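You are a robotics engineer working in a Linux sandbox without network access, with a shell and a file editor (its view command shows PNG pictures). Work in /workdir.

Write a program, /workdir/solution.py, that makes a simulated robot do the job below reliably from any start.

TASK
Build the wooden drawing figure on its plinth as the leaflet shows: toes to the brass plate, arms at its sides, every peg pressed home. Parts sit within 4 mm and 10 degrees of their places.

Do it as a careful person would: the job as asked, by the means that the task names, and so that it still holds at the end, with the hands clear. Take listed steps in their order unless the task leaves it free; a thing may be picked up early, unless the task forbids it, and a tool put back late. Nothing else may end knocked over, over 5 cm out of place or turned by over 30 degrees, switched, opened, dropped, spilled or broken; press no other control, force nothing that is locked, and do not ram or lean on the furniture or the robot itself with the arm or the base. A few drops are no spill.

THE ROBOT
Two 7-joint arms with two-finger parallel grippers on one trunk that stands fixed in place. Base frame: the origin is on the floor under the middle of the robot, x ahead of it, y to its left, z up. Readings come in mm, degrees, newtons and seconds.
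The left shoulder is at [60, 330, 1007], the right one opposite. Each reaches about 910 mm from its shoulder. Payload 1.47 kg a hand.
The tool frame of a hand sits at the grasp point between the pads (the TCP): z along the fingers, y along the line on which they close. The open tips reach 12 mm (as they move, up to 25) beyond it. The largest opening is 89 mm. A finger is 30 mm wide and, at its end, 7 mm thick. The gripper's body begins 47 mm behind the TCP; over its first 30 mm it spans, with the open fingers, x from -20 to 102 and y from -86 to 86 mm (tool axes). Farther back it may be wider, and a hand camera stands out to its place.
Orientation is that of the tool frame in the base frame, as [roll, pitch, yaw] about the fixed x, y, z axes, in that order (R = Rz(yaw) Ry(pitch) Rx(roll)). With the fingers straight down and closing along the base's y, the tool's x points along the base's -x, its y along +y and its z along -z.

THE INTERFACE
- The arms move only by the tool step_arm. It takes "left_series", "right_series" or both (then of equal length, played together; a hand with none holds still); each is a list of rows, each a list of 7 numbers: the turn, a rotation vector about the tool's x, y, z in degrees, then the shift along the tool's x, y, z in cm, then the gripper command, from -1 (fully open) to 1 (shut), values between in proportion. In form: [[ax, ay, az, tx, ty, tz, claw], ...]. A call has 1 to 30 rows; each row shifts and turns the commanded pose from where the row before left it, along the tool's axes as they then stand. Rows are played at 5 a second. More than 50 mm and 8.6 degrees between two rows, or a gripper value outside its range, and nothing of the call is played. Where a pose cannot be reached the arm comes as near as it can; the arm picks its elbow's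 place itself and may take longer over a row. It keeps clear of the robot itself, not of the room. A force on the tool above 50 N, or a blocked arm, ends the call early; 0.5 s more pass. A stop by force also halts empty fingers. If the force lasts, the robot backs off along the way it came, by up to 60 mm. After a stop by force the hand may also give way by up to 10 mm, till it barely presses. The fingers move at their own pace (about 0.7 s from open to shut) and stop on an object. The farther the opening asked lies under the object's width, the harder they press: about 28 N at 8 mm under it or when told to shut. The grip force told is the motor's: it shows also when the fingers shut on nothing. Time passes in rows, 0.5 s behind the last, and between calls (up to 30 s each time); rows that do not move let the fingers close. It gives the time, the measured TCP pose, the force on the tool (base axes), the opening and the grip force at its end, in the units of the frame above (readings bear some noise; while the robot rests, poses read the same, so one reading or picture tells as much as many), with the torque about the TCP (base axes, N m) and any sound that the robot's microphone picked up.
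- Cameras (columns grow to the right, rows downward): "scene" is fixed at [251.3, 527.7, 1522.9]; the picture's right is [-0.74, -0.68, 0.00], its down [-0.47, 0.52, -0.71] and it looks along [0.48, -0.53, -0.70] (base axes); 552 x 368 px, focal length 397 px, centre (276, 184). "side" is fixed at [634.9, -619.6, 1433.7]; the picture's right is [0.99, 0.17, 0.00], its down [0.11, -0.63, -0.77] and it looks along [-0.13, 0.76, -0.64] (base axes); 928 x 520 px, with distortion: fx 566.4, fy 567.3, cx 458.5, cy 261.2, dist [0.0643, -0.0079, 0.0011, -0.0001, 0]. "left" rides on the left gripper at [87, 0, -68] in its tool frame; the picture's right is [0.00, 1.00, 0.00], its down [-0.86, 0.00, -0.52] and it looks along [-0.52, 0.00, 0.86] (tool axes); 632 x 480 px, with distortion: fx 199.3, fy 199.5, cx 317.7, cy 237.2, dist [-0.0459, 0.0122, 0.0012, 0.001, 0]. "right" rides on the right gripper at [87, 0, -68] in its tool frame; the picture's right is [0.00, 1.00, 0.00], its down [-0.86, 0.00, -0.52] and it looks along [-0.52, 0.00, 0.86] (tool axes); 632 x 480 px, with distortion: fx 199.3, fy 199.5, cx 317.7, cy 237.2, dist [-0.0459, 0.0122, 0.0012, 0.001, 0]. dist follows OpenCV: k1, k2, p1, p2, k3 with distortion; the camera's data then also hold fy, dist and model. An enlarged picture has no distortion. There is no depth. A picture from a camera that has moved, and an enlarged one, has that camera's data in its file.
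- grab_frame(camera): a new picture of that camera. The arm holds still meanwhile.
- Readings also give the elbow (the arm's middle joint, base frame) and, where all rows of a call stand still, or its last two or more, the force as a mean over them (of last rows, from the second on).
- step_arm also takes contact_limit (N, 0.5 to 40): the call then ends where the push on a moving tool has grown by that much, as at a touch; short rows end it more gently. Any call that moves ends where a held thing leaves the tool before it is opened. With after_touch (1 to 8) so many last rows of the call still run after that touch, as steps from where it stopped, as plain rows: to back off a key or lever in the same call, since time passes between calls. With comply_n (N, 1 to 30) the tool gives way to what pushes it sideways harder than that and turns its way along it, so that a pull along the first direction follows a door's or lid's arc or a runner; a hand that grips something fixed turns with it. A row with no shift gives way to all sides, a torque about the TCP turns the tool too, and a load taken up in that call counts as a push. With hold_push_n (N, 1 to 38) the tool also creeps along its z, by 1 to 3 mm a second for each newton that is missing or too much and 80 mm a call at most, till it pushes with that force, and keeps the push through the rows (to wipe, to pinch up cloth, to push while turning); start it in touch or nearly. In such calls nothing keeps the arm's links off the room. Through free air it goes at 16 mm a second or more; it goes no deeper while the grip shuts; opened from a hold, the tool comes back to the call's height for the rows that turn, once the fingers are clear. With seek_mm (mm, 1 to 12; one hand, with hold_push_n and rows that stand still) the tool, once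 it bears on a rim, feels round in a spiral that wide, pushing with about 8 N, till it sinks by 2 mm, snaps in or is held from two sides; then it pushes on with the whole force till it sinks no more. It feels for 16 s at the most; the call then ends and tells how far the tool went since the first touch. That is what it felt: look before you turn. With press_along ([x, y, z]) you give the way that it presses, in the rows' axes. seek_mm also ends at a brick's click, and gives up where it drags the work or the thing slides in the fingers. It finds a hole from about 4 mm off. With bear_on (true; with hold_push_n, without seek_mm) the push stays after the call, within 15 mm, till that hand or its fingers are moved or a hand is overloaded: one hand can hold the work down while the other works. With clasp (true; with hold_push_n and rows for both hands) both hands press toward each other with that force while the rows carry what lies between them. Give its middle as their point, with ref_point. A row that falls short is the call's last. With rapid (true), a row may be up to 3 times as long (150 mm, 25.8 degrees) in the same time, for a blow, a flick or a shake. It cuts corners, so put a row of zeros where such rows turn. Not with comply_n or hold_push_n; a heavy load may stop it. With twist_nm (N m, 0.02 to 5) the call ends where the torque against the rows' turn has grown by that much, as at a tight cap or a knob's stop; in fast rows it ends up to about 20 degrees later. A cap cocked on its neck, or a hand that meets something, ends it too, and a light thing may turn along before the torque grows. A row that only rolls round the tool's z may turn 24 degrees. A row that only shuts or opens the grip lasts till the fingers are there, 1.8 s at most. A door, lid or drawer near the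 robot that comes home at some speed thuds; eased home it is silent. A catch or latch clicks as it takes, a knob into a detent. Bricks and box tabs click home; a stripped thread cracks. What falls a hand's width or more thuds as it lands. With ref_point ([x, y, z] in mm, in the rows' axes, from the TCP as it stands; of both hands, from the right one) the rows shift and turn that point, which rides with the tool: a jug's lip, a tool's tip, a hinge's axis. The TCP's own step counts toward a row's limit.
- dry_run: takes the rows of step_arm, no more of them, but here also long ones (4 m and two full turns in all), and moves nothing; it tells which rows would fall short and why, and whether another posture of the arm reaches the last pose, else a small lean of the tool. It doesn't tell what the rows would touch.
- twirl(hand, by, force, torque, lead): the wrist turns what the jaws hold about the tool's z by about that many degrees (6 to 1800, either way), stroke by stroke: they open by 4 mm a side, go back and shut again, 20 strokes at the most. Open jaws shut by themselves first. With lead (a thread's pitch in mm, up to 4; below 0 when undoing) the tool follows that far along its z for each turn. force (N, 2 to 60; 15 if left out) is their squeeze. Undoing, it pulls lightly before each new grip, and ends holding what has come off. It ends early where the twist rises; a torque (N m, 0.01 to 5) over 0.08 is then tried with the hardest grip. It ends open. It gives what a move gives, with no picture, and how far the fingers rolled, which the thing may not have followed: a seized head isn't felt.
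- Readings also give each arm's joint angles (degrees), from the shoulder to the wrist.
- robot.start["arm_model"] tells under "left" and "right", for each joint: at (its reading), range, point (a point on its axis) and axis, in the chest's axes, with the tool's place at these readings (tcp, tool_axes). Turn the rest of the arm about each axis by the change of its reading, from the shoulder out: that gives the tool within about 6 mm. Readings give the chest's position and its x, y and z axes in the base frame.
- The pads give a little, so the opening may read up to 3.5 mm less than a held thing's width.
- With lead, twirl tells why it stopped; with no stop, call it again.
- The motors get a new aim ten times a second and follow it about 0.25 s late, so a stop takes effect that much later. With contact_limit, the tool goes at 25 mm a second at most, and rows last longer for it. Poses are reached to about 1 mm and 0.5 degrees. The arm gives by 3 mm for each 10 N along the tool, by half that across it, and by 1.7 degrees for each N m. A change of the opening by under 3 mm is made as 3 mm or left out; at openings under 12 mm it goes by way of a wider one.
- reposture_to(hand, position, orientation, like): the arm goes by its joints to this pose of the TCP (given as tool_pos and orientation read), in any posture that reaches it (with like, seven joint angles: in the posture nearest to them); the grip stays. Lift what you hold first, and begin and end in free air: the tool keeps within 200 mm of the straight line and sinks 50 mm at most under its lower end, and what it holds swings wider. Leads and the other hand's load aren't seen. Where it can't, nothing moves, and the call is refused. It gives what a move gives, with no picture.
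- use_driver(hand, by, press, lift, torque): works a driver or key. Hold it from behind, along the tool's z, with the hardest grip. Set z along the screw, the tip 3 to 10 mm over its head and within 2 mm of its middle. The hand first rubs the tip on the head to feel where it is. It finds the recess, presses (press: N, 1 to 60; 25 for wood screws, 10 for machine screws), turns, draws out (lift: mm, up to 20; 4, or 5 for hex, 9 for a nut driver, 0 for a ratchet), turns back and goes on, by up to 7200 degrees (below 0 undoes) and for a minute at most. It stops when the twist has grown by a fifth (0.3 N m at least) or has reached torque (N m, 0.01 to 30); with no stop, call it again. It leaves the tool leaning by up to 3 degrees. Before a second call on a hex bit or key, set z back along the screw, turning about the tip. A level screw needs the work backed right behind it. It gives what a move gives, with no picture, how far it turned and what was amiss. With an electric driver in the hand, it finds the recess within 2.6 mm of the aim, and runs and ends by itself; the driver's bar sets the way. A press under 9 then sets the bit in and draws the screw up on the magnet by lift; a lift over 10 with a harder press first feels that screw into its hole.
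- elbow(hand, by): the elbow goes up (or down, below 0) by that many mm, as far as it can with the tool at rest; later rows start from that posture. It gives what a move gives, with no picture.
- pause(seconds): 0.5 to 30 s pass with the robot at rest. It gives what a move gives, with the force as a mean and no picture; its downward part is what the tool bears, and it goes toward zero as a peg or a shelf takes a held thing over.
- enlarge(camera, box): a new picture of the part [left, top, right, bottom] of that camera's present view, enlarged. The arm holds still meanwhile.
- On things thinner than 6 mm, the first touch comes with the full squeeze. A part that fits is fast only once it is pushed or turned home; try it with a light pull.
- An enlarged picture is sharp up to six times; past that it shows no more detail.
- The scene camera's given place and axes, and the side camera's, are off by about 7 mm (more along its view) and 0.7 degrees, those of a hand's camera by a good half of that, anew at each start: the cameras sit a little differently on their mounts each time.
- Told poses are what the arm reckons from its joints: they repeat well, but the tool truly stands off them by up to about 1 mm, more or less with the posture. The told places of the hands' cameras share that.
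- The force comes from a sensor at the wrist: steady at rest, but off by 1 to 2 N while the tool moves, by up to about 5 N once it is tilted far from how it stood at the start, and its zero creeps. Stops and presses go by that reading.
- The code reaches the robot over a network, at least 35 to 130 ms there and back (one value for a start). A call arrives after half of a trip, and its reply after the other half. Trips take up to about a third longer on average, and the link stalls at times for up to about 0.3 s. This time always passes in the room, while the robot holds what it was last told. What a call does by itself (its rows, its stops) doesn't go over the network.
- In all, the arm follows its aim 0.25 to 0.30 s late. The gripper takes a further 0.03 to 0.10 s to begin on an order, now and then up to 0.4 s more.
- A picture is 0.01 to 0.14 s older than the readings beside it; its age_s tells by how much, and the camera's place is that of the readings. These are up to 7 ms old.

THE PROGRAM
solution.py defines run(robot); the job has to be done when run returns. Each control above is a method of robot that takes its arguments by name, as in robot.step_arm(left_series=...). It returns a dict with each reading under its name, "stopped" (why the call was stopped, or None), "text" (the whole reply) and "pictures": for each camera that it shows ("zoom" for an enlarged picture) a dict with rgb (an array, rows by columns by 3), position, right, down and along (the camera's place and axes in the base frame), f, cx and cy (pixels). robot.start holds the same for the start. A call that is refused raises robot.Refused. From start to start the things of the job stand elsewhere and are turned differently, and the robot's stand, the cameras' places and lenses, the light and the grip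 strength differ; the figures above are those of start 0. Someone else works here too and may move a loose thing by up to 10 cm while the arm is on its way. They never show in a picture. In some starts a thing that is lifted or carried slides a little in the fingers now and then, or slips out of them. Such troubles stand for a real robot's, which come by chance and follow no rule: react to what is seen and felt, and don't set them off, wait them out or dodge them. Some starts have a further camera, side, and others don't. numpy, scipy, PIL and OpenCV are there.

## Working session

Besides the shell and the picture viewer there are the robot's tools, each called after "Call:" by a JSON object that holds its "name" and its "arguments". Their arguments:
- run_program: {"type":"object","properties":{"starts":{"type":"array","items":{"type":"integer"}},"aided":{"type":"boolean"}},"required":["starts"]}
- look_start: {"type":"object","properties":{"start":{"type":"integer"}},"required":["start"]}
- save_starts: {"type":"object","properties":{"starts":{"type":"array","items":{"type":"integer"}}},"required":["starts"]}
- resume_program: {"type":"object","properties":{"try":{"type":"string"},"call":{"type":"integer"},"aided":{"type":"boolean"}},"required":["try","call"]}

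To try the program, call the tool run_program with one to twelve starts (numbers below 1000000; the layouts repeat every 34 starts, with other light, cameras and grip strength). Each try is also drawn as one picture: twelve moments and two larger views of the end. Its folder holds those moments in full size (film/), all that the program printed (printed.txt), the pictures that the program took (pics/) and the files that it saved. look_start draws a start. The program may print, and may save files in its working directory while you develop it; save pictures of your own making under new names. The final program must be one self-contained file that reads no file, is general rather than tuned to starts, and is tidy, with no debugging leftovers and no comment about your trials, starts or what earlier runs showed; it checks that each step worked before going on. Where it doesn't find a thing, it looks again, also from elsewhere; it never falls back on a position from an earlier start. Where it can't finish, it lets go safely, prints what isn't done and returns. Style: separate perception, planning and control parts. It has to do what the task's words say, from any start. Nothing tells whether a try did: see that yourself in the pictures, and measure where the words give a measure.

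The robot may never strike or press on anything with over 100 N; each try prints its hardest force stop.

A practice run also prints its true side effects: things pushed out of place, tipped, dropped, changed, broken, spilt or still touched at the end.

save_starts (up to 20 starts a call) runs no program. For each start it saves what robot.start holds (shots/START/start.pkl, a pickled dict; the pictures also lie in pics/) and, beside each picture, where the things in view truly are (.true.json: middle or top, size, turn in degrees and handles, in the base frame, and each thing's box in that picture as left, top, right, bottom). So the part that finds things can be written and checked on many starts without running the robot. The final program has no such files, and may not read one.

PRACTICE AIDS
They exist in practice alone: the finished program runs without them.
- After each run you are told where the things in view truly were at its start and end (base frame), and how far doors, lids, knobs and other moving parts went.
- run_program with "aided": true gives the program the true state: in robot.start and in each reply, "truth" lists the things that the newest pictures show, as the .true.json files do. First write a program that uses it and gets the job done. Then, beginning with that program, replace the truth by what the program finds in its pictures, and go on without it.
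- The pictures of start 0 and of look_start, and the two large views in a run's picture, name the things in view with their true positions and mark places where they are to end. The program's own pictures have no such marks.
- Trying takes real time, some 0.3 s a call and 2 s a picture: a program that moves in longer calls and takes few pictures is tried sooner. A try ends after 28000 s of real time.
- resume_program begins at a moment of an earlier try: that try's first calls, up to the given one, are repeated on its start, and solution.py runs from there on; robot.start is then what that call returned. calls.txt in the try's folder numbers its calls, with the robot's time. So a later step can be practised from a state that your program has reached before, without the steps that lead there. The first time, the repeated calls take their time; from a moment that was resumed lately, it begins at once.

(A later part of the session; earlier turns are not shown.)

View /tmp/o.png

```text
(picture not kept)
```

```bash
cd /workdir; cat src/70_grips.py
```

```text
@dataclass(eq=False)
class Grip:
    """A way to hold a part."""
    tool: np.ndarray  # the tool's pose in the part's frame
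    width: float
    cost: float = 0.0
    pinch: tuple = None  # the point of the part that is between the pads

    def resembles(self, grip):
        return abs(self.width - grip.width) < 1 and apart(self.tool, grip.tool)[1] < 25


@dataclass(eq=False)
class Stance:
    """One hand with a grip on a part in a given pose."""
    side: str
    grip: Grip
    frame: np.ndarray  # the part's pose
    opening: float  # with which the fingers come and go
    cost: float

    @property
    def tool(self):
        return self.frame @ self.grip.tool


# Where the parts can be pinched: the middle between the pads, the line of closing, the width, a cost.
PINCHES = {
    FOOT: [((0, -2, 6), X, 17.5, 0), ((0, 0, 16.9), X, 16.1, 0.8), ((0, -16, 6.5), X, 18, 1), ((0, -19, 4.5), Z, 8.3, 0),
           ((0, -24, 4.5), Z, 8.3, 0.3), ((0, -10.9, 6.5), Y, 39, 2), ((0, 0, 16.9), Y, 16.1, 1.5), ((0, 0, 7), Z, 30, 1)],
    SHIN: [((0, 0, 37), Y, 19.6, 0), ((0, 0, 57), Y, 19.1, 0.8), ((0, 0, 28), Z, 72, 2)],
    THIGH: [((0, 0, 39), Y, 26.2, 0), ((0, 0, 58), Y, 23.1, 1.2), ((0, 0, 29), Z, 74, 2)],
    PELVIS: [((0, 0, 9), Y, 35.2, 0), ((0, 0, 9), X, 55.4, 4), ((0, 0, 17), Z, 34, 2)],
    WAIST: [((0, 0, 10), Y, 28.1, 0), ((0, 0, 6), Z, 28, 2), ((0, 0, -5.2), Y, 6, 3)],
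    CHEST: [((0, 0, 44), Y, 33.5, 0), ((0, 0, 44), X, 55.2, 5), ((0, 0, 27), Z, 54, 0)],
    NECK: [((0, 0, 7), Y, 14.8, 0), ((0, 0, 3.5), Z, 23, 2), ((0, 0, -5.2), Y, 6, 2)],
    HEAD: [((0, 0, 21), Y, 28, 0), ((0, 0, 14.6), Z, 45.3, 4), ((0, 0, -5.2), Y, 6, 3)],
    ARM: [((20, 0, 1.2), bearing(90, tilt), 19.6, abs(tilt) / 15) for tilt in (0, -20, 20)]
    + [((20, 0, -23.4), bearing(angle), 16.4, 1 + abs(angle - 90) / 45) for angle in range(0, 180, 30)]
    + [((20, 0, -76), Y, 14, 3), ((20, 0, -76), X, 14, 4)]}
OFFSETS = {0: 0, 5: 0.25, -5: 0.25, 10: 1.2, -10: 1.2}  # of a pinch from the middle of the pads, with costs
DEPTHS = {4: 2.2, 5.5: 1.1, 7.5: 0.4, 11: 0, 16: 0}  # of a pinch behind the fingertips, with costs


@functools.cache
def grips_of(shape):
    """The grips on a shape, in families of one orientation."""
    families = []
    for centre, axis, width, cost in PINCHES[shape]:
        signs = (1, -1) if shape.symmetry == 1 or axis is Z else (1,)
        angles = (0,) if axis is Z and not shape.symmetry else range(0, 360, 15)
        for sign, angle in itertools.product(signs, angles):
            along = turn(axis, angle) @ turn_onto(Z, axis) @ X
            rotation = np.stack([np.cross(sign * axis, along), sign * axis, along], 1)
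            points = (shape.skin - centre) @ rotation
            wide = points[np.abs(points[:, 1]) > width / 2 + 0.8]
            families.append([
                Grip(pose(rotation, centre + rotation @ (offset, 0, depth - fingertip(width))), width,
                     cost + OFFSETS[offset] + DEPTHS[depth], centre)
                for offset, depth in itertools.product(OFFSETS, DEPTHS)
                if points[:, 2].min() > depth - 64 and not ((np.abs(wide[:, 0] - offset) < 17) & (wide[:, 2] < depth + 1)).any()])
    return [family for family in families if family]


def rough_grips(part):
    """Grips from above across the whole of a lying part, in any direction. They serve to move it into the open."""
    families = []
    for azimuth, tilt in itertools.product(range(0, 360, 6), (0, 20, -20)):
        rotation = part.pose[:3, :3].T @ turn(Z, azimuth) @ turn(Y, tilt) @ DOWN
        points = part.shape.skin @ rotation
        low, high = (points[sign * points[:, 1] > (sign * points[:, 1]).max() - 0.4].mean(0) for sign in (-1, 1))
        middle, width, skew = (low + high) / 2, np.ptp(points[:, 1]), angle_between(high - low, Y)
        if width < FULL_OPENING - 8 and skew < 35:
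            families.append([Grip(pose(rotation, rotation @ (middle + (offset, 0, depth - fingertip(width)))), width,
                                  skew / 12 + (offset / 11) ** 2 + DEPTHS.get(depth, 3.5))
                             for offset, depth in itertools.product(range(-14, 15, 2), (2.5, 4, 5.5, 7.5))
                             if abs(offset) + abs(high[0] - low[0]) / 2 < 15.5])
    return [family for family in families if family]


def top_of(shape):
    """The point of a part's top that lies over its peg."""
    entries, exits = np.array([hull.span(np.zeros(3), Z) for hull in shape.hulls]).T
    return exits[entries < exits].max() * Z


def pokes(point):
    """The ways to set the shut fingertips on a point from above, in families of one."""
    corners = np.c_[rectangle(13.5, 7), np.full(4, fingertip(0))]
    families = []
    for tilt, azimuth, roll in itertools.product((0, 15, 30, 45, 60), range(0, 360, 15), range(0, 360, 90)):
        rotation = turn(Z, azimuth) @ turn(Y, tilt) @ DOWN @ turn(Z, roll)
        heights = corners @ rotation[2]
        tip = corners[heights < heights.min() + 0.5].mean(0)
        families.append([Grip(pose(rotation, point - rotation @ tip), 0, tilt / 30)])
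    return families


def spins(shape, count=24):
    """The turns about its axis after which a shape is the same; so many of them for a round one."""
    return [pose(turn(Z, angle)) for angle in np.arange(0, 360, 360 / (shape.symmetry or count))]


def doorstep(shape, frame):
    """The shift from a part's seat to where its straight way there begins. A hanging arm comes from the side."""
    return (PEG + 16) * Z + (38 * frame[:3, 0] if shape is ARM and lean(frame) < 10 else 0)


class Site:
    """The room for a hand at one part. The hand comes from straight above and leaves that way."""

    TAKING, LEAVING = {16: 0, 7: 0.8}, {5: 0}  # by how much the fingers may be opened beyond the part, with costs
    MARGINS = {3.5: 0, 1.5: 1}  # kept beside the hand, with costs

    def __init__(self, shape, frame, others):
        self.shape, self.frame = shape, frame
        self.bare, self.full = Relief(others), Relief(others + [Thing(shape, frame)])
        self.spaces = {side: Space(side, self.full) for side in SIDES}

    def frames(self):
        """The part's like poses; among those of a round part is one with its y level."""
        frame = self.frame
        if not self.shape.symmetry and lean(frame) > 5:
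            frame = frame @ pose(turn(Z, np.degrees(np.arctan2(frame[2, 1], frame[2, 0]))))
        return [frame @ spin for spin in spins(self.shape)]

    def _crowding(self, relief, opening, rotation, origins, leeway):
        """A cost for each place of the tool, by how near the hand comes to anything."""
        points = Gripper.at(opening).points @ rotation.T
        points = points[relief.headroom(points + origins.mean(0), 22) < 18]
        costs = np.full(len(origins), np.inf)
        for margin, cost in self.MARGINS.items():
            room = relief.headroom(origins[:, None] + points, max(margin - leeway, 0)).min(1, initial=np.inf) + leeway
            costs = np.minimum(costs, cost + np.interp(room, (0.8, 3), (1.2, 0), left=np.inf))
        return costs

    def stances(self, families, gaps, sides=SIDES, exact=False, leeway=0.0):
        """For each hand and each grip that has room and can be reached, the best stance; if exact, at no like pose."""
        best = {}
        for frame, family in itertools.product([self.frame] if exact else self.frames(), families):
            rotation, width = frame[:3, :3] @ family[0].tool[:3, :3], family[0].width
            origins = place(frame, [grip.tool[:3, 3] for grip in family])
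            if rotation[2, 2] > 0.3 or (Gripper.at(width).coarse @ rotation[2]).min() + origins[:, 2].max() < TABLE - leeway:
                continue
            shut = self._crowding(self.bare, width, rotation, origins, leeway)
            if np.isinf(shut).all():
                continue
            openings = np.minimum(width + np.array(list(gaps)), FULL_OPENING)
            opened = np.array([cost + self._crowding(self.full, opening, rotation, origins, leeway)
                               for opening, cost in zip(openings, gaps.values())])
            costs = np.maximum(shut, opened.min(0))
            for side in sides if np.isfinite(costs).any() else ():
                effort = 0.5 * self.spaces[side].effort(pose(rotation, origins[np.argmin(costs)]))
                for grip, cost, opening in zip(family, costs + effort, openings[opened.argmin(0)]):
                    if cost < (best[side, grip].cost if (side, grip) in best else np.inf):
                        best[side, grip] = Stance(side, grip, frame, opening, cost)
        return best

    def approachable(self, stance):
        """Whether the empty hand can go down to a stance from free air."""
        space = Space(stance.side, self.full, None, stance.opening)
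        return space.posture(stance.tool, None, max(space.rise_needed(stance.tool), 40))[0] is not None

    def best(self, stances):
        """The cheapest of some stances to which the arm can go down."""
        return next(filter(self.approachable, sorted(stances.values(), key=lambda stance: stance.cost + stance.grip.cost)), None)

    def workable(self, stance):
        """Whether the arm can go down to a stance and up again, with the part or without it."""
        load = place(inverse(stance.grip.tool), self.shape.skin[::12])
        space = Space(stance.side, self.bare, None, stance.opening, load)
        outside = shifted(stance.tool, doorstep(self.shape, self.frame))
        if self.shape is ARM and self.bare.headroom(place(outside, Gripper.at(stance.opening).points), 7).min() < 0:
            return False
        return self.approachable(stance) and space.posture(outside, None, space.rise_needed(outside))[0] is not None


def takings(sites, families_of, failures, **options):
    """The ways to take up some parts, as cost, part and stance, the cheapest first. Grips like failed ones cost more."""
    found = [(stance.cost + stance.grip.cost + 2.5 * sum(stance.grip.resembles(grip) for grip in failures), part, stance)
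             for part, site in sites.items() for stance in site.stances(families_of(part), Site.TAKING, **options).values()]
    return sorted(found, key=lambda option: option[0])


def alike(a, b):
    """Whether two ways to take up a part are much the same."""
    return a[1] is b[1] and a[2].side == b[2].side and a[2].grip.resembles(b[2].grip)


def varied(options, same, count):
    """The first so many of some options, without those that are the same as an earlier one."""
    chosen = []
    for option in options:
        if len(chosen) < count and not any(same(option, earlier) for earlier in chosen):
            chosen.append(option)
    return chosen


def clearing(scene, parts, failures):
    """The cheapest way to take up one of some parts only to move it."""
    sites = {part: Site(part.shape, part.pose, scene.things([part])) for part in parts}
    return next(((cost, part, stance) for cost, part, stance in takings(sites, rough_grips, failures, exact=True)
                 if sites[part].workable(stance)), (np.inf, None, None))


@dataclass
class Handover:
    """A part changes hands in the air."""
    giver: str
    frame: np.ndarray  # the part's pose
    grip: Grip  # the taker's
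    joints: dict  # for each side, its posture there
    cost: float

    GAP = 12  # by how much the fingers are opened beyond the part
    RUN_UP = 110  # the straight way along their fingers on which the hands come and go
    DIRECTIONS = np.array([Z, -Z] + [bearing(a, e) for a in range(0, 360, 15) for e in range(-75, 76, 15)], np.float32)

    @classmethod
    @functools.cache
    def _sweeps(cls, width):
        """The corners of the room that each finger and the rest of a hand take as they open and draw back."""
        grippers, sweeps = [Gripper.at(width), Gripper.at(width + cls.GAP)], []
        for numbers in ((0, 2), (1, 3), range(4, len(grippers[0].hulls))):
            corners = np.concatenate([gripper.hulls[n].corners for gripper in grippers for n in numbers])
            sweeps.append(Hull(np.concatenate([corners, corners - cls.RUN_UP * Z])).corners)
        return sweeps

    @classmethod
    def extents(cls, grip, sign):
        """How far those three reach out in each of the directions, or against them."""
        return np.array([(np.float32(sign * place(grip.tool, corners)) @ cls.DIRECTIONS.T).max(0)
                         for corners in cls._sweeps(grip.width)])

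    @classmethod
    def gaps(cls, giving, takers):
        """For the extents of several takers, how thick a slab fits between each and the giver."""
        gaps, left = np.full(len(takers), np.inf), np.arange(len(takers))
        for own, piece in itertools.product(cls.extents(giving, 1), range(3)):
            gaps[left] = np.minimum(gaps[left], -(takers[left, piece] + own).min(1))
            left = left[gaps[left] > 0]
        return gaps


class Planner:
    """The way of a part to its seat: which hand takes it how, and whether it changes hands."""

    HANDOVER, RELAY, CLEARING = 4.0, 1.5, 11.0  # the costs of a change of hands, of a second one, and of laying aside

    def __init__(self, scene, step):
        self.scene, self.shape = scene, step.shape
        self.goal = Site(step.shape, scene.target(step), scene.things())
        self._known_takers = {}

    def placings(self):
        """The stances at the seat. A tight fit costs more, and pegs are best pressed along the fingers."""
        found = {}
        for leeway, cost in ((0.8, 3), (0, 0)):
            for key, stance in self.goal.stances(grips_of(self.shape), Site.LEAVING, leeway=leeway).items():
                stance.cost += cost + 0.8 * (angle_between(stance.tool[:3, 2], -Z) / 90) ** 2
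                found[key] = stance
        return found

    def _takers(self, side, relay):
        """The grips with which a hand can place the part, or as a relay hand it back to be placed; extents and costs."""
        if (side, relay) not in self._known_takers:
            if relay:
                onward = [(grip, self.RELAY + self._changes(side, grip)[1].min(initial=np.inf))
                          for family in grips_of(self.shape) for grip in sorted(family, key=lambda grip: grip.cost)[:12]]
            else:
                onward = [(stance.grip, stance.cost) for stance in self.placings.values() if stance.side == side]
            grips = [Grip(spin @ grip.tool, grip.width, grip.cost + cost + self.HANDOVER)
                     for grip, cost in onward if np.isfinite(cost) for spin in spins(self.shape, 12)]
            extents = np.array([Handover.extents(grip, -1) for grip in grips]).reshape(-1, 3, len(Handover.DIRECTIONS))
            self._known_takers[side, relay] = grips, extents, np.array([grip.cost for grip in grips])
        return self._known_takers[side, relay]

    def _changes(self, giver, giving, relay=False, leeway=0.0):
        """The grips with which the other hand may take the part over, and what the way to the seat costs with each."""
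        grips, extents, costs = self._takers(other(giver), relay)
        return grips, costs + np.interp(Handover.gaps(giving, extents), (3 - leeway, 5, 8), (2, 0.6, 0), left=np.inf)

    def _meeting(self, giver, giving, taking):
        """The best place and orientation for both hands to hold the part at once."""
        tools = {giver: giving.tool, other(giver): taking.tool}
        left, right = (tools[side][:3, 2] for side in SIDES)
        across = unit(right - left)
        ahead = unit(left + right + 1e-3 * tools["left"][:3, 0])
        ahead = unit(ahead - across * (ahead @ across))
        axes = np.array([ahead, across, np.cross(ahead, across)])
        spaces = {side: Space(side, self.goal.bare, None, 50, place(inverse(tools[side]), self.shape.skin[::12])) for side in SIDES}
        front = self.scene.front()
        options = []
        for x, y, z in itertools.product((50, 110), range(-240, 241, 60), (870, 930, 1000, 1080, 1140)):
            options += [((z - 870) / 90 + abs(y) / 200 + abs(yaw) / 100, (front + x, y, z), yaw) for yaw in (0, -30, 30)]
        best = None
        for cost, spot, yaw in sorted(options):
            if best is not None and cost + 2.5 > best.cost:
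                break
            for pitch in range(0, 360 if left @ right < -0.7 else 121, 30):
                rotation = turn(Z, yaw) @ turn(Y, pitch) @ axes
                frame = pose(rotation, spot - rotation @ self.shape.middle)
                joints, effort = self._both_arms(spaces, {side: frame @ tools[side] for side in SIDES})
                if joints is not None and (best is None or cost + effort < best.cost):
                    best = Handover(giver, frame, taking, joints, cost + effort)
        return best

    @staticmethod
    def _both_arms(spaces, tools):
        """Postures for the two hands at one part, from which each can draw back; and their cost."""
        backs = {side: tools[side] @ pose(None, -Handover.RUN_UP * Z) for side in SIDES}
        if any(spaces[side].rise_needed(tool) for side in SIDES for tool in (tools[side], backs[side])):
            return None, np.inf
        if any(np.isinf(spaces[side].effort(tools[side])) for side in SIDES):
            return None, np.inf
        joints, efforts = zip(*(spaces[side].posture(tools[side]) for side in SIDES))
        if any(posture is None for posture in joints):
            return None, np.inf
        between = gaps(LINKAGES["left"].balls(joints[0]), Linkage.RADII, LINKAGES["right"].balls(joints[1]), Linkage.RADII)
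        between[11:, 11:] = np.inf
        drawn = (LINKAGES[side].follow(posture, backs[side]) for side, posture in zip(SIDES, joints))
        if between.min() < 15 or not all(back is not None and spaces[side].arm_clear(back) for side, back in zip(SIDES, drawn)):
            return None, np.inf
        return dict(zip(SIDES, joints)), 0.5 * sum(efforts)

    def handover(self, giver, giving, relay=False, leeway=0.0):
        """The best change of hands from a grip, after which the part can be placed or, as a relay, handed back."""
        grips, costs = self._changes(giver, giving, relay, leeway)
        ranked = [grips[n] for n in np.argsort(costs)[:np.isfinite(costs).sum()]]
        for grip in varied(ranked, Grip.resembles, 6):
            if self.handover(other(giver), grip) if relay else self.placing(other(giver), grip):
                meeting = self._meeting(giver, giving, grip)
                if meeting is not None:
                    return meeting
        return None

    def pick(self, parts, failures):
        """The cheapest way to take up one of several like parts: the part, a stance, and whether it is only to be moved.

        Where there is none, a part that lies in the way is to be moved."""
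        sites = {part: Site(part.shape, part.pose, self.scene.things([part])) for part in parts}
        best, lowest = (None, None, False), self.CLEARING + 12
        proper = takings(sites, lambda part: grips_of(part.shape), failures)
        direct = [(cost + self.placings[stance.side, stance.grip].cost, part, stance) for cost, part, stance in proper
                  if (stance.side, stance.grip) in self.placings]
        for cost, part, stance in sorted(direct, key=lambda option: option[0]):
            if cost < lowest and sites[part].workable(stance) and self.goal.workable(self.placings[stance.side, stance.grip]):
                best, lowest = (part, stance, False), cost
        for relay in (False, True):
            indirect = [(cost + self._changes(stance.side, stance.grip, relay)[1].min(initial=np.inf), part, stance)
                        for cost, part, stance in proper[:200] if cost + (1 + relay) * (self.HANDOVER + self.RELAY) < lowest]
            for cost, part, stance in varied(sorted(indirect, key=lambda option: option[0]), alike, 6):
                if cost < lowest and sites[part].workable(stance) and self.handover(stance.side, stance.grip, relay):
                    best, lowest = (part, stance, False), cost
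        hemmed = [part for part in parts if part.base is None and not in_the_open(sites[part].bare, part.middle)]
        if lowest > self.CLEARING and (hemmed or best[0] is None):
            cost, part, stance = clearing(self.scene, hemmed or parts, failures)
            if cost + self.CLEARING < lowest:
                best, lowest = (part, stance, True), cost + self.CLEARING
        if best[0] is None:
            neighbours = [thing for thing in self.scene.loose
                          if thing.base is None and any(thing is not part and overlap(thing, part) > -20 for part in parts)]
            best = *clearing(self.scene, neighbours, failures)[1:], True
        return best

    def placing(self, side, grip):
        """The stance in which a hand can set the part on its seat with the grip that it really has."""
        grip = centred(grip, self.shape)
        for leeway in (0.5, 1.5, 2.5):
            for stance in self.goal.stances([[grip]], {**Site.LEAVING, 9: 1, 3: 2}, [side], leeway=leeway).values():
                return stance if self.goal.workable(stance) else None
        return None


def centred(grip, shape):
    """A measured grip with the pads lying against the part."""
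    x, y, z = place(inverse(grip.tool), shape.skin).T
    between = y[(np.abs(x) < 15) & (z < fingertip(grip.width) + 1)]
    if len(between) == 0:
        return grip
    return Grip(grip.tool @ pose(None, (between.max() + between.min()) / 2 * Y), max(grip.width, np.ptp(between)))


def twisting(scene, part):
    """The best stance to turn a part of the figure about its peg; a foot is taken by its toes."""
    families = [family for family in grips_of(part.shape) if part.shape is not FOOT or family[0].pinch[1] < -10]
    site = Site(part.shape, part.pose, scene.things([part]))
    return site.best(site.stances(families, Site.TAKING, leeway=0.5))


def poking(scene, part):
    """The best stance to press on the top of a part of the figure with the shut fingertips."""
    site = Site(part.shape, part.pose, scene.things([part]))
    stances = site.stances(pokes(top_of(part.shape) + 1.5 * Z), {0: 0}, exact=True, leeway=1.0)
    return site.best(stances)


def corrected(tool, change):
    """A tool pose that follows a part's change of place and heading, but hardly one of height and none of tilt."""
    pinch = place(tool, 18 * Z)
    shift = np.clip(place(change, pinch) - pinch, (-10, -10, -0.7), (10, 10, 0.7))
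    rotation = from_rotvec(to_rotvec(change[:3, :3]) * Z) @ tool[:3, :3]
    return pose(rotation, pinch + shift - 18 * rotation[:, 2])


def in_the_open(relief, point, margin=55):
    return relief.headroom(np.r_[point[:2], TABLE + 1], margin) > 0


def laying(scene, side, grip, shape, near, tilts):
    """A tool pose that lays a held part on a free spot, as flat as some tilts allow and with its top toward the robot."""
    relief, hold = Relief(scene.things()), inverse(grip.tool)
    part, hand = place(hold, shape.skin), Gripper.at(grip.width).points

    def lowest(rotation):
        return min((part @ rotation[2]).min(), (hand @ rotation[2]).min() - 1.5)

    tilt = min(tilts, key=lambda t: place(hold, shape.middle) @ (turn(Y, t) @ DOWN)[2] - lowest(turn(Y, t) @ DOWN) + abs(t) / 40)
    space, middles = Space(side, relief, None, grip.width + 10, part[::12]), [board.middle for board in scene.boards]
    xs = scene.front() + np.arange(30, 181, 15)
    ys = np.arange(min(middle[1] for middle in middles) - 260, max(middle[1] for middle in middles) + 261, 20)
    spots = sorted(((np.hypot(x - near[0], y - near[1]) + 0.5 * abs(x - xs[2]) + 0.5 * abs(y)) / 100
                    + 1.5 * (not in_the_open(relief, (x, y), 70)), x, y) for x in xs for y in ys if in_the_open(relief, (x, y), 60))
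    best, least = None, np.inf
    for (way, x, y), yaw in itertools.product(spots, range(0, 360, 20)):
        rotation = turn(Z, yaw) @ turn(Y, tilt) @ DOWN
        middle = rotation @ place(hold, shape.middle)
        tool = pose(rotation, (x - middle[0], y - middle[1], TABLE - lowest(rotation)))
        cost = way + 1.5 * (1 + (rotation @ hold[:3, 2])[0])
        cost += 0.5 * space.effort(tool) if cost < least else 0
        if (cost < least and relief.headroom(place(tool, np.vstack([part, Gripper.at(grip.width + 10).points])), 8).min() > -0.1
                and space.posture(tool, None, space.rise_needed(tool))[0] is not None):
            best, least = tool, cost
    return best


def camera_pose(eye, target, up, lift=18.0):
    """The tool pose that puts its camera at an eye, with a target so many degrees over the picture's middle."""
    sight = unit(target - eye)
    right = unit(np.cross(sight, up))
    local = np.cos(np.radians(lift)) * EYE_AXES[2] - np.sin(np.radians(lift)) * EYE_AXES[1]
    rotation = np.stack([right, sight, np.cross(right, sight)], 1) @ np.stack([Y, local, np.cross(Y, local)])
    return pose(rotation, eye - rotation @ EYE)


def viewpoints(space, now, probes, covers, elevations, other_eyes=()):
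    """Postures from which the camera sees most of some points, and across the lines of sight of other eyes; the best first."""
    target, options, found = probes.mean(0), [], []
    for azimuth, elevation in itertools.product(range(0, 360, 20), elevations):
        direction = bearing(azimuth, elevation)
        cost = 8 * hidden(probes, target + 250 * direction, covers, -0.5).mean()
        cost += 5 * max((abs(direction @ unit(eye - target)) for eye in other_eyes), default=0) ** 2
        options += [(cost + distance / 90, direction, distance) for distance in (170, 220, 290, 380)]
    for cost, direction, distance in sorted(options, key=lambda option: option[0]):
        while found and found[0][0] < cost + 1:
            yield found.pop(0)[1]
        for roll in range(0, 360, 60):
            tool = camera_pose(target + distance * direction, target, turn(direction, roll) @ Z)
            if space.within_reach(tool) and not space.rise_needed(tool):
                joints, effort = space.posture(tool, now)
                if joints is not None:
                    bisect.insort(found, (cost + 0.3 * effort, joints), key=lambda option: option[0])
    yield from (joints for _, joints in found)
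```

```bash
cd /workdir; cat src/00_head.py src/40_view.py src/42_fit.py
```

```text
"""Builds the wooden drawing figure on its plinth.

The file has four parts:
  models      shapes of the kit, of the grippers and of the arms
  perception  finds and measures things by matching their outlines in the hand cameras' pictures
  planning    chooses grips, arm postures, viewpoints and free paths
  control     moves the arms, presses the pegs home and runs the job step by step

Lengths are in mm, angles in degrees, forces in N. A pose is a 4 x 4 matrix in the base frame.
"""
import bisect
import copy
import functools
import itertools
from dataclasses import dataclass, field

import cv2
import numpy as np
from scipy.spatial import ConvexHull
from scipy.spatial.transform import Rotation

X, Y, Z = np.eye(3)
SIDES = ("left", "right")
TABLE = 740.0
DOWN = np.diag([1.0, -1, -1])  # the tool with its fingers down and its camera away from the robot


def unit(v):
    return v / (np.linalg.norm(v, axis=-1, keepdims=True) + 1e-12)


def pose(rotation=None, position=None):
    result = np.eye(4)
    if rotation is not None:
        result[:3, :3] = rotation
    if position is not None:
        result[:3, 3] = position
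    return result


def from_rotvec(vector):
    return cv2.Rodrigues(np.asarray(vector, float))[0]


def to_rotvec(rotation):
    return Rotation.from_matrix(rotation).as_rotvec()


def turn(axis, degrees):
    return from_rotvec(unit(np.asarray(axis, float)) * np.radians(degrees))


def turn_onto(a, b):
    """The smallest rotation that takes direction a to direction b."""
    axis = np.cross(a, b)
    if np.linalg.norm(axis) < 1e-9:
        axis = np.cross(a, X if abs(a[0]) < 0.9 else Y)
    return turn(axis, angle_between(a, b))


def angle_between(a, b):
    return np.degrees(np.arccos(np.clip(np.sum(unit(a) * unit(b), axis=-1), -1, 1)))


def bearing(degrees, elevation=0.0):
    a, e = np.radians(degrees), np.radians(elevation)
    return np.array([np.cos(a) * np.cos(e), np.sin(a) * np.cos(e), np.sin(e)])


def heading(frame):
    return np.degrees(np.arctan2(frame[1, 0], frame[0, 0]))


def lean(frame):
    return angle_between(frame[:3, 2], Z)


def place(frame, points):
    return np.asarray(points, float) @ frame[:3, :3].T + frame[:3, 3]


def inverse(frame):
    return pose(frame[:3, :3].T, -frame[:3, :3].T @ frame[:3, 3])


def shifted(frame, shift):
    return pose(frame[:3, :3], frame[:3, 3] + shift)


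def swung(frame, centre, degrees):
    """A pose after a turn about the upright through a point."""
    return pose(turn(Z, degrees), centre) @ shifted(frame, -centre)


def apart(a, b):
    """Distance and angle between two poses."""
    return np.linalg.norm(a[:3, 3] - b[:3, 3]), np.degrees(np.linalg.norm(to_rotvec(a[:3, :3].T @ b[:3, :3])))


def other(side):
    return SIDES[1 - SIDES.index(side)]



# ======================================================================================================================
# PERCEPTION
# ======================================================================================================================

@dataclass(eq=False)
class Thing:
    shape: Shape
    pose: np.ndarray
    base: object = None  # the thing that it is seated in
    seat: np.ndarray = None  # its pose there

    @property
    def middle(self):
        return place(self.pose, self.shape.middle)


@dataclass(eq=False)
class Mount:
    """How a camera really sits on its hand, as a correction to the place that is told."""
    correction: np.ndarray = field(default_factory=lambda: np.eye(4))


class View:
    """An enlarged, undistorted picture from a hand camera, with the grippers as they stood when it was taken."""

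    def __init__(self, picture, mount, grippers):
        self.told = pose(np.stack([picture[axis] for axis in ("right", "down", "along")], 1), picture["position"])
        self.mount, self.grippers = mount, grippers
        self.correction = np.eye(4)  # for the error of the arm in this posture
        self.f, self.centre = float(picture["f"]), np.array([picture["cx"], picture["cy"]], float) - 0.5
        self.size = np.array(picture["rgb"].shape[1::-1])
        self.colours = tones(picture["rgb"])
        self.tensor = edge_tensor(self.colours)
        self.grain = float(np.sqrt(np.median(self.tensor[::4, ::4, 0] + self.tensor[::4, ::4, 2])))

    @property
    def frame(self):
        return self.told @ self.mount.correction @ self.correction

    @property
    def eye(self):
        return self.frame[:3, 3]

    def project(self, points):
        local = place(inverse(self.frame), points)
        return self.centre + self.f * local[..., :2] / np.maximum(local[..., 2:], 1)

    def shows(self, points, border=4):
        pixels = self.project(points)
        return ((pixels > border) & (pixels < self.size - 1 - border)).all(-1)

    def scale(self, point):
        """Pixels for each mm at a point."""
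        return self.f / max(place(inverse(self.frame), point)[2], 1)


def tones(rgb):
    """Lightness and two kinds of hue, on a logarithmic scale, so that differences don't depend on the light."""
    red, green, blue = cv2.split(np.log(rgb.astype(np.float32) + 20))
    return cv2.merge([(red + green + blue) / 3, red - blue, 2 * green - red - blue])


def edge_tensor(colours, blur=0.9):
    """The products xx, xy and yy of the picture's slopes, summed over its channels."""
    smooth = cv2.GaussianBlur(colours, (0, 0), blur)
    dx, dy = (cv2.Sobel(smooth, cv2.CV_32F, *order, scale=1 / 8) for order in ((1, 0), (0, 1)))
    return cv2.merge([cv2.transform(a * b, np.float32([[1, 1, 0.3]])) for a, b in ((dx, dx), (dx, dy), (dy, dy))])


def edge_strength(tensor, nx, ny):
    """How clearly the picture shows an edge with a given normal."""
    xx, xy, yy = tensor[..., 0], tensor[..., 1], tensor[..., 2]
    across = np.maximum(xx * nx ** 2 + 2 * xy * nx * ny + yy * ny ** 2, 0)
    return np.maximum(np.sqrt(across) - np.sqrt(np.maximum(xx + yy - across, 0)), 0)


def sample(image, pixels):
    return cv2.remap(image, pixels.astype(np.float32), None, cv2.INTER_LINEAR, borderMode=cv2.BORDER_REPLICATE)


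def hidden(points, eye, things, margin):
    """Which points have one of the things between them and the eye."""
    result = np.zeros(len(points), bool)
    for thing in things:
        back = inverse(thing.pose)
        origins, local_eye = place(back, points), place(back, eye)
        rays = unit(local_eye - origins)
        if not passes_near(origins, rays, thing.shape, margin).any():
            continue
        for hull in thing.shape.hulls:
            near = np.nonzero(passes_near(origins, rays, hull, margin) & ~result)[0]
            if len(near):
                entry, leave = hull.span(origins[near], rays[near], margin)
                distance = np.linalg.norm(local_eye - origins[near], axis=1)
                result[near] = (entry < leave) & (leave > 1 + 3 * max(margin, 0)) & (leave < distance)
    return result


def passes_near(origins, rays, solid, margin):
    offsets = solid.middle - origins
    along = np.maximum(np.sum(offsets * rays, axis=1), 0)
    return np.sum(offsets ** 2, axis=1) - along ** 2 < (solid.radius + max(margin, 0)) ** 2


def outline(shape, eye, count, in_view=None):
    """Samples of the edges of a shape that show from an eye in its own frame: points, directions and their spacing."""
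    rays = unit(eye - shape.points)
    a, b = np.sum(shape.face_a * rays, axis=1), np.sum(shape.face_b * rays, axis=1)
    rim = a * b < 0
    chosen = np.nonzero(rim | shape.creased & (np.minimum(a, b) > 0.2))[0]
    if in_view is not None:
        chosen = chosen[in_view(shape.points[chosen])]
    if len(chosen) < 6:
        return np.zeros((0, 3)), np.zeros((0, 3)), 1.0
    weights = shape.lengths[chosen] * np.linalg.norm(np.cross(shape.tangents[chosen], rays[chosen]), axis=1)
    total = np.cumsum(weights * np.where(rim[chosen] | shape.marked[chosen], 1, 0.6))
    count = int(min(count, total[-1] / 0.8 + 1))
    chosen = chosen[np.searchsorted(total, (np.arange(count) + 0.5) * total[-1] / count)]
    for n, hull in enumerate(shape.hulls):
        entry, leave = hull.span(shape.points[chosen], rays[chosen], 0.15)
        chosen = chosen[(shape.owners[chosen] == n) | (entry >= leave) | (leave < 0.6)]
    round_rim = unit(np.cross(shape.face_a[chosen] + shape.face_b[chosen], rays[chosen]))
    return shape.points[chosen], np.where(shape.creased[chosen, None], shape.tangents[chosen], round_rim), total[-1] / count


class Trace:
    """The edges of one thing that one view should show."""

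    def __init__(self, thing, view, others, count=150):
        self.thing, self.view = thing, view
        points, tangents, self.spacing = outline(thing.shape, place(inverse(thing.pose), view.eye), count,
                                                 lambda points: view.shows(place(thing.pose, points)))
        world = place(thing.pose, points)
        keep = ~hidden(world, view.eye, [cover for cover in others if cover is not thing], 0.3)
        if thing.shape.name != "fingers":
            keep[keep] = ~hidden(world[keep], view.eye, view.grippers, 1.0)
        self.points, self.tangents = points[keep], tangents[keep]

    def __len__(self):
        return len(self.points)

    def search(self, reach):
        """For each sample: its normal in the picture, and the offset and clearness of the best edge within reach (px)."""
        view, frame = self.view, self.thing.pose
        pixels = view.project(place(frame, self.points))
        along = unit(view.project(place(frame, self.points + 0.1 * self.tangents)) - pixels)
        normals = along[:, ::-1] * [1, -1]
        step = max(0.5, reach / 24)
        offsets = np.arange(-int(reach / step) - 1, int(reach / step) + 2) * step
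        line = pixels[:, None] + offsets[:, None] * normals[:, None]
        tensor = sum(sample(view.tensor, line + side * along[:, None]) for side in (-1.2, 0, 1.2)) / 3
        strength = edge_strength(tensor, normals[:, :1], normals[:, 1:])
        before, middle, after = strength[:, :-2], strength[:, 1:-1], strength[:, 2:]
        clearness = np.where((middle >= before) & (middle > after), middle ** 2 / (middle ** 2 + (2 * view.grain) ** 2), 0)
        best = np.argmax(clearness * middle ** 0.3 * np.exp(-(offsets[1:-1] / reach) ** 2), axis=1)
        before, middle, after, clearness = (v[np.arange(len(best)), best] for v in (before, middle, after, clearness))
        fraction = np.clip(0.5 * (before - after) / np.minimum(before - 2 * middle + after, -1e-9), -0.5, 0.5)
        return normals, offsets[best + 1] + step * fraction, clearness

    def equations(self, reach):
        """How the offsets change with the thing's and with the camera's pose; the offsets; their weights."""
        view, scale = self.view, self.view.scale(self.thing.middle)
        reach = max(reach * scale, 1.5)
        normals, offsets, clearness = self.search(reach)
        world = place(self.thing.pose, self.points)
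        local = place(inverse(view.frame), world)
        slope = np.c_[normals, -np.sum(normals * local[:, :2], axis=1) / local[:, 2]] * view.f / local[:, 2:]
        pull = slope @ view.frame[:3, :3].T
        share = min(1, self.spacing / 3, 30 / len(self))  # neighbouring samples have much the same errors
        weights = share * clearness / (1 + (3 * offsets / reach) ** 2) / (0.4 ** 2 + (0.25 * scale) ** 2)
        return (np.c_[pull, np.cross(world - self.thing.middle, pull)], -np.c_[slope, np.cross(local, slope)],
                offsets, weights)

    def matches(self, tolerance):
        """For each sample, from 0 to 1, how well the picture bears it out."""
        tolerance = np.hypot(tolerance * self.view.scale(self.thing.middle), 0.7)
        _, offsets, clearness = self.search(1.6 * tolerance)
        return clearness * np.exp(-0.5 * (offsets / tolerance) ** 4)


def traces(things, views, others, count=150):
    found = [Trace(thing, view, others, count) for thing in things for view in views
             if view.shows(thing.middle, -thing.shape.radius * view.scale(thing.middle))]
    return [trace for trace in found if len(trace) > 5]


def agreement(thing, views, others, tolerance=0.5):
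    """The share of a thing's edges that the pictures bear out; things that hardly show get little."""
    found = [trace.matches(tolerance) for trace in traces([thing], views, others)]
    return float(sum(matches.sum() for matches in found) / (sum(map(len, found)) + 8))


@dataclass
class Tie:
    """What is known of a thing's pose beforehand: a pose on a parent (or in the room), and its play along own axes."""
    thing: Thing
    expected: np.ndarray
    play: tuple  # three lengths and three angles
    parent: Thing = None
    axes: np.ndarray = field(default_factory=lambda: np.eye(3))  # those of the play, in the expected frame

    def equations(self):
        expected = self.expected if self.parent is None else self.parent.pose @ self.expected
        at = self.thing.pose[:3, 3]
        error = np.r_[expected[:3, 3] - at, to_rotvec(expected[:3, :3] @ self.thing.pose[:3, :3].T)]
        weigh = np.kron(np.eye(2), (expected[:3, :3] @ self.axes).T) / np.r_[self.play[:3], np.radians(self.play[3:])][:, None]
        blocks = [(self.thing, 1)] + ([] if self.parent is None else [(self.parent, -1)])
        return [(thing, sign * weigh @ carried(at - thing.middle)) for thing, sign in blocks], weigh @ error


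@dataclass
class Rest:
    """A loose thing lies with some point on the table, on a board or on the plinth."""
    thing: Thing
    bases: list

    def equations(self):
        corners = place(self.thing.pose, self.thing.shape.corners)
        supports = [(corners, TABLE)]
        for base in self.bases:
            slab, local = base.shape.hulls[0], place(inverse(base.pose), corners)
            top = slab.corners[:, 2].max()
            supports.append((corners[slab.depth(local * (1, 1, 0) + top / 2 * Z) > 1.5], TABLE + top))
        lowest, level = min(((over[np.argmin(over[:, 2])], level) for over, level in supports if len(over)),
                            key=lambda support: abs(support[0][2] - support[1]))
        return [(self.thing, carried(lowest - self.thing.middle)[2:3] / 0.3)], np.array([level - lowest[2]]) / 0.3


def carried(lever):
    """How a shift and a turn of a body move a frame at the end of a lever."""
    result = np.eye(6)
    result[:3, 3:] = np.cross(lever, np.eye(3))
    return result


class Adjustment:
    """Moves things, and within their play the cameras, till the models' edges lie on the pictures' edges."""

    ARM_PLAY = np.r_[[1.0] * 3, np.radians([0.12] * 3)]
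    MOUNT_PLAY = np.r_[[3.0] * 3, np.radians([0.35] * 3)]

    def __init__(self, things, views, others=(), ties=(), loose_views=(), landmarks=(), fingers=()):
        """Landmarks are matched but stay put. With fingers, each with its own view, the cameras' mounts are fitted too."""
        self.shown, self.views, self.fingers = [*things, *landmarks], list(views), list(fingers)
        self.covers = self.shown + [thing for thing in others if thing not in self.shown]
        self.things = [*things, *(tie.thing for tie, _ in fingers)]
        self.ties = [*ties, *(tie for tie, _ in fingers)]
        self.cameras = [(view, self.ARM_PLAY) for view in loose_views] + [(view.mount, self.MOUNT_PLAY) for _, view in fingers]
        unknowns = self.things + [camera for camera, _ in self.cameras]
        self.columns = {unknown: slice(6 * n, 6 * n + 6) for n, unknown in enumerate(unknowns)}
        self.size = 6 * len(unknowns)

    def run(self, reaches=(3, 2, 1.5, 1, 0.8, 0.8), count=150):
        for n, reach in enumerate(reaches):
            if n % 3 == 0:
                found = traces(self.shown, self.views, self.covers, count)
                fingers = [Trace(tie.thing, view, [], 300) for tie, view in self.fingers]
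            self._step([(trace, reach) for trace in found] + [(trace, min(reach, 1.5)) for trace in fingers])
        return self

    def _step(self, found):
        self.matrix, self.vector = np.zeros((self.size, self.size)), np.zeros(self.size)
        for trace, reach in found:
            by_thing, by_camera, offsets, weights = trace.equations(reach)
            root = np.sqrt(weights)[:, None]
            self._add([(trace.thing, by_thing * root), (trace.view, by_camera * root),
                       (trace.view.mount, by_camera * root)], offsets * root[:, 0])
        for tie in self.ties:
            self._add(*tie.equations())
        for camera, play in self.cameras:
            self._add([(camera, np.diag(1 / play))], -np.r_[camera.correction[:3, 3], to_rotvec(camera.correction[:3, :3])] / play)
        for thing in self.things:
            self._add([(thing, np.diag([1, 1, 1] + [thing.shape.radius] * 3) / 4)], np.zeros(6))
        change = np.linalg.solve(self.matrix, self.vector)
        for thing in self.things:
            shift, spin = np.split(change[self.columns[thing]], 2)
            rotation = from_rotvec(spin) @ thing.pose[:3, :3]
            thing.pose = pose(rotation, thing.middle + shift - rotation @ thing.shape.middle)
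        for camera, _ in self.cameras:
            shift, spin = np.split(change[self.columns[camera]], 2)
            camera.correction = camera.correction @ pose(from_rotvec(spin), shift)

    def _add(self, blocks, errors):
        blocks = [(self.columns[unknown], block) for unknown, block in blocks if unknown in self.columns]
        for rows, a in blocks:
            self.vector[rows] += a.T @ errors
            for columns, b in blocks:
                self.matrix[rows, columns] += a.T @ b
```

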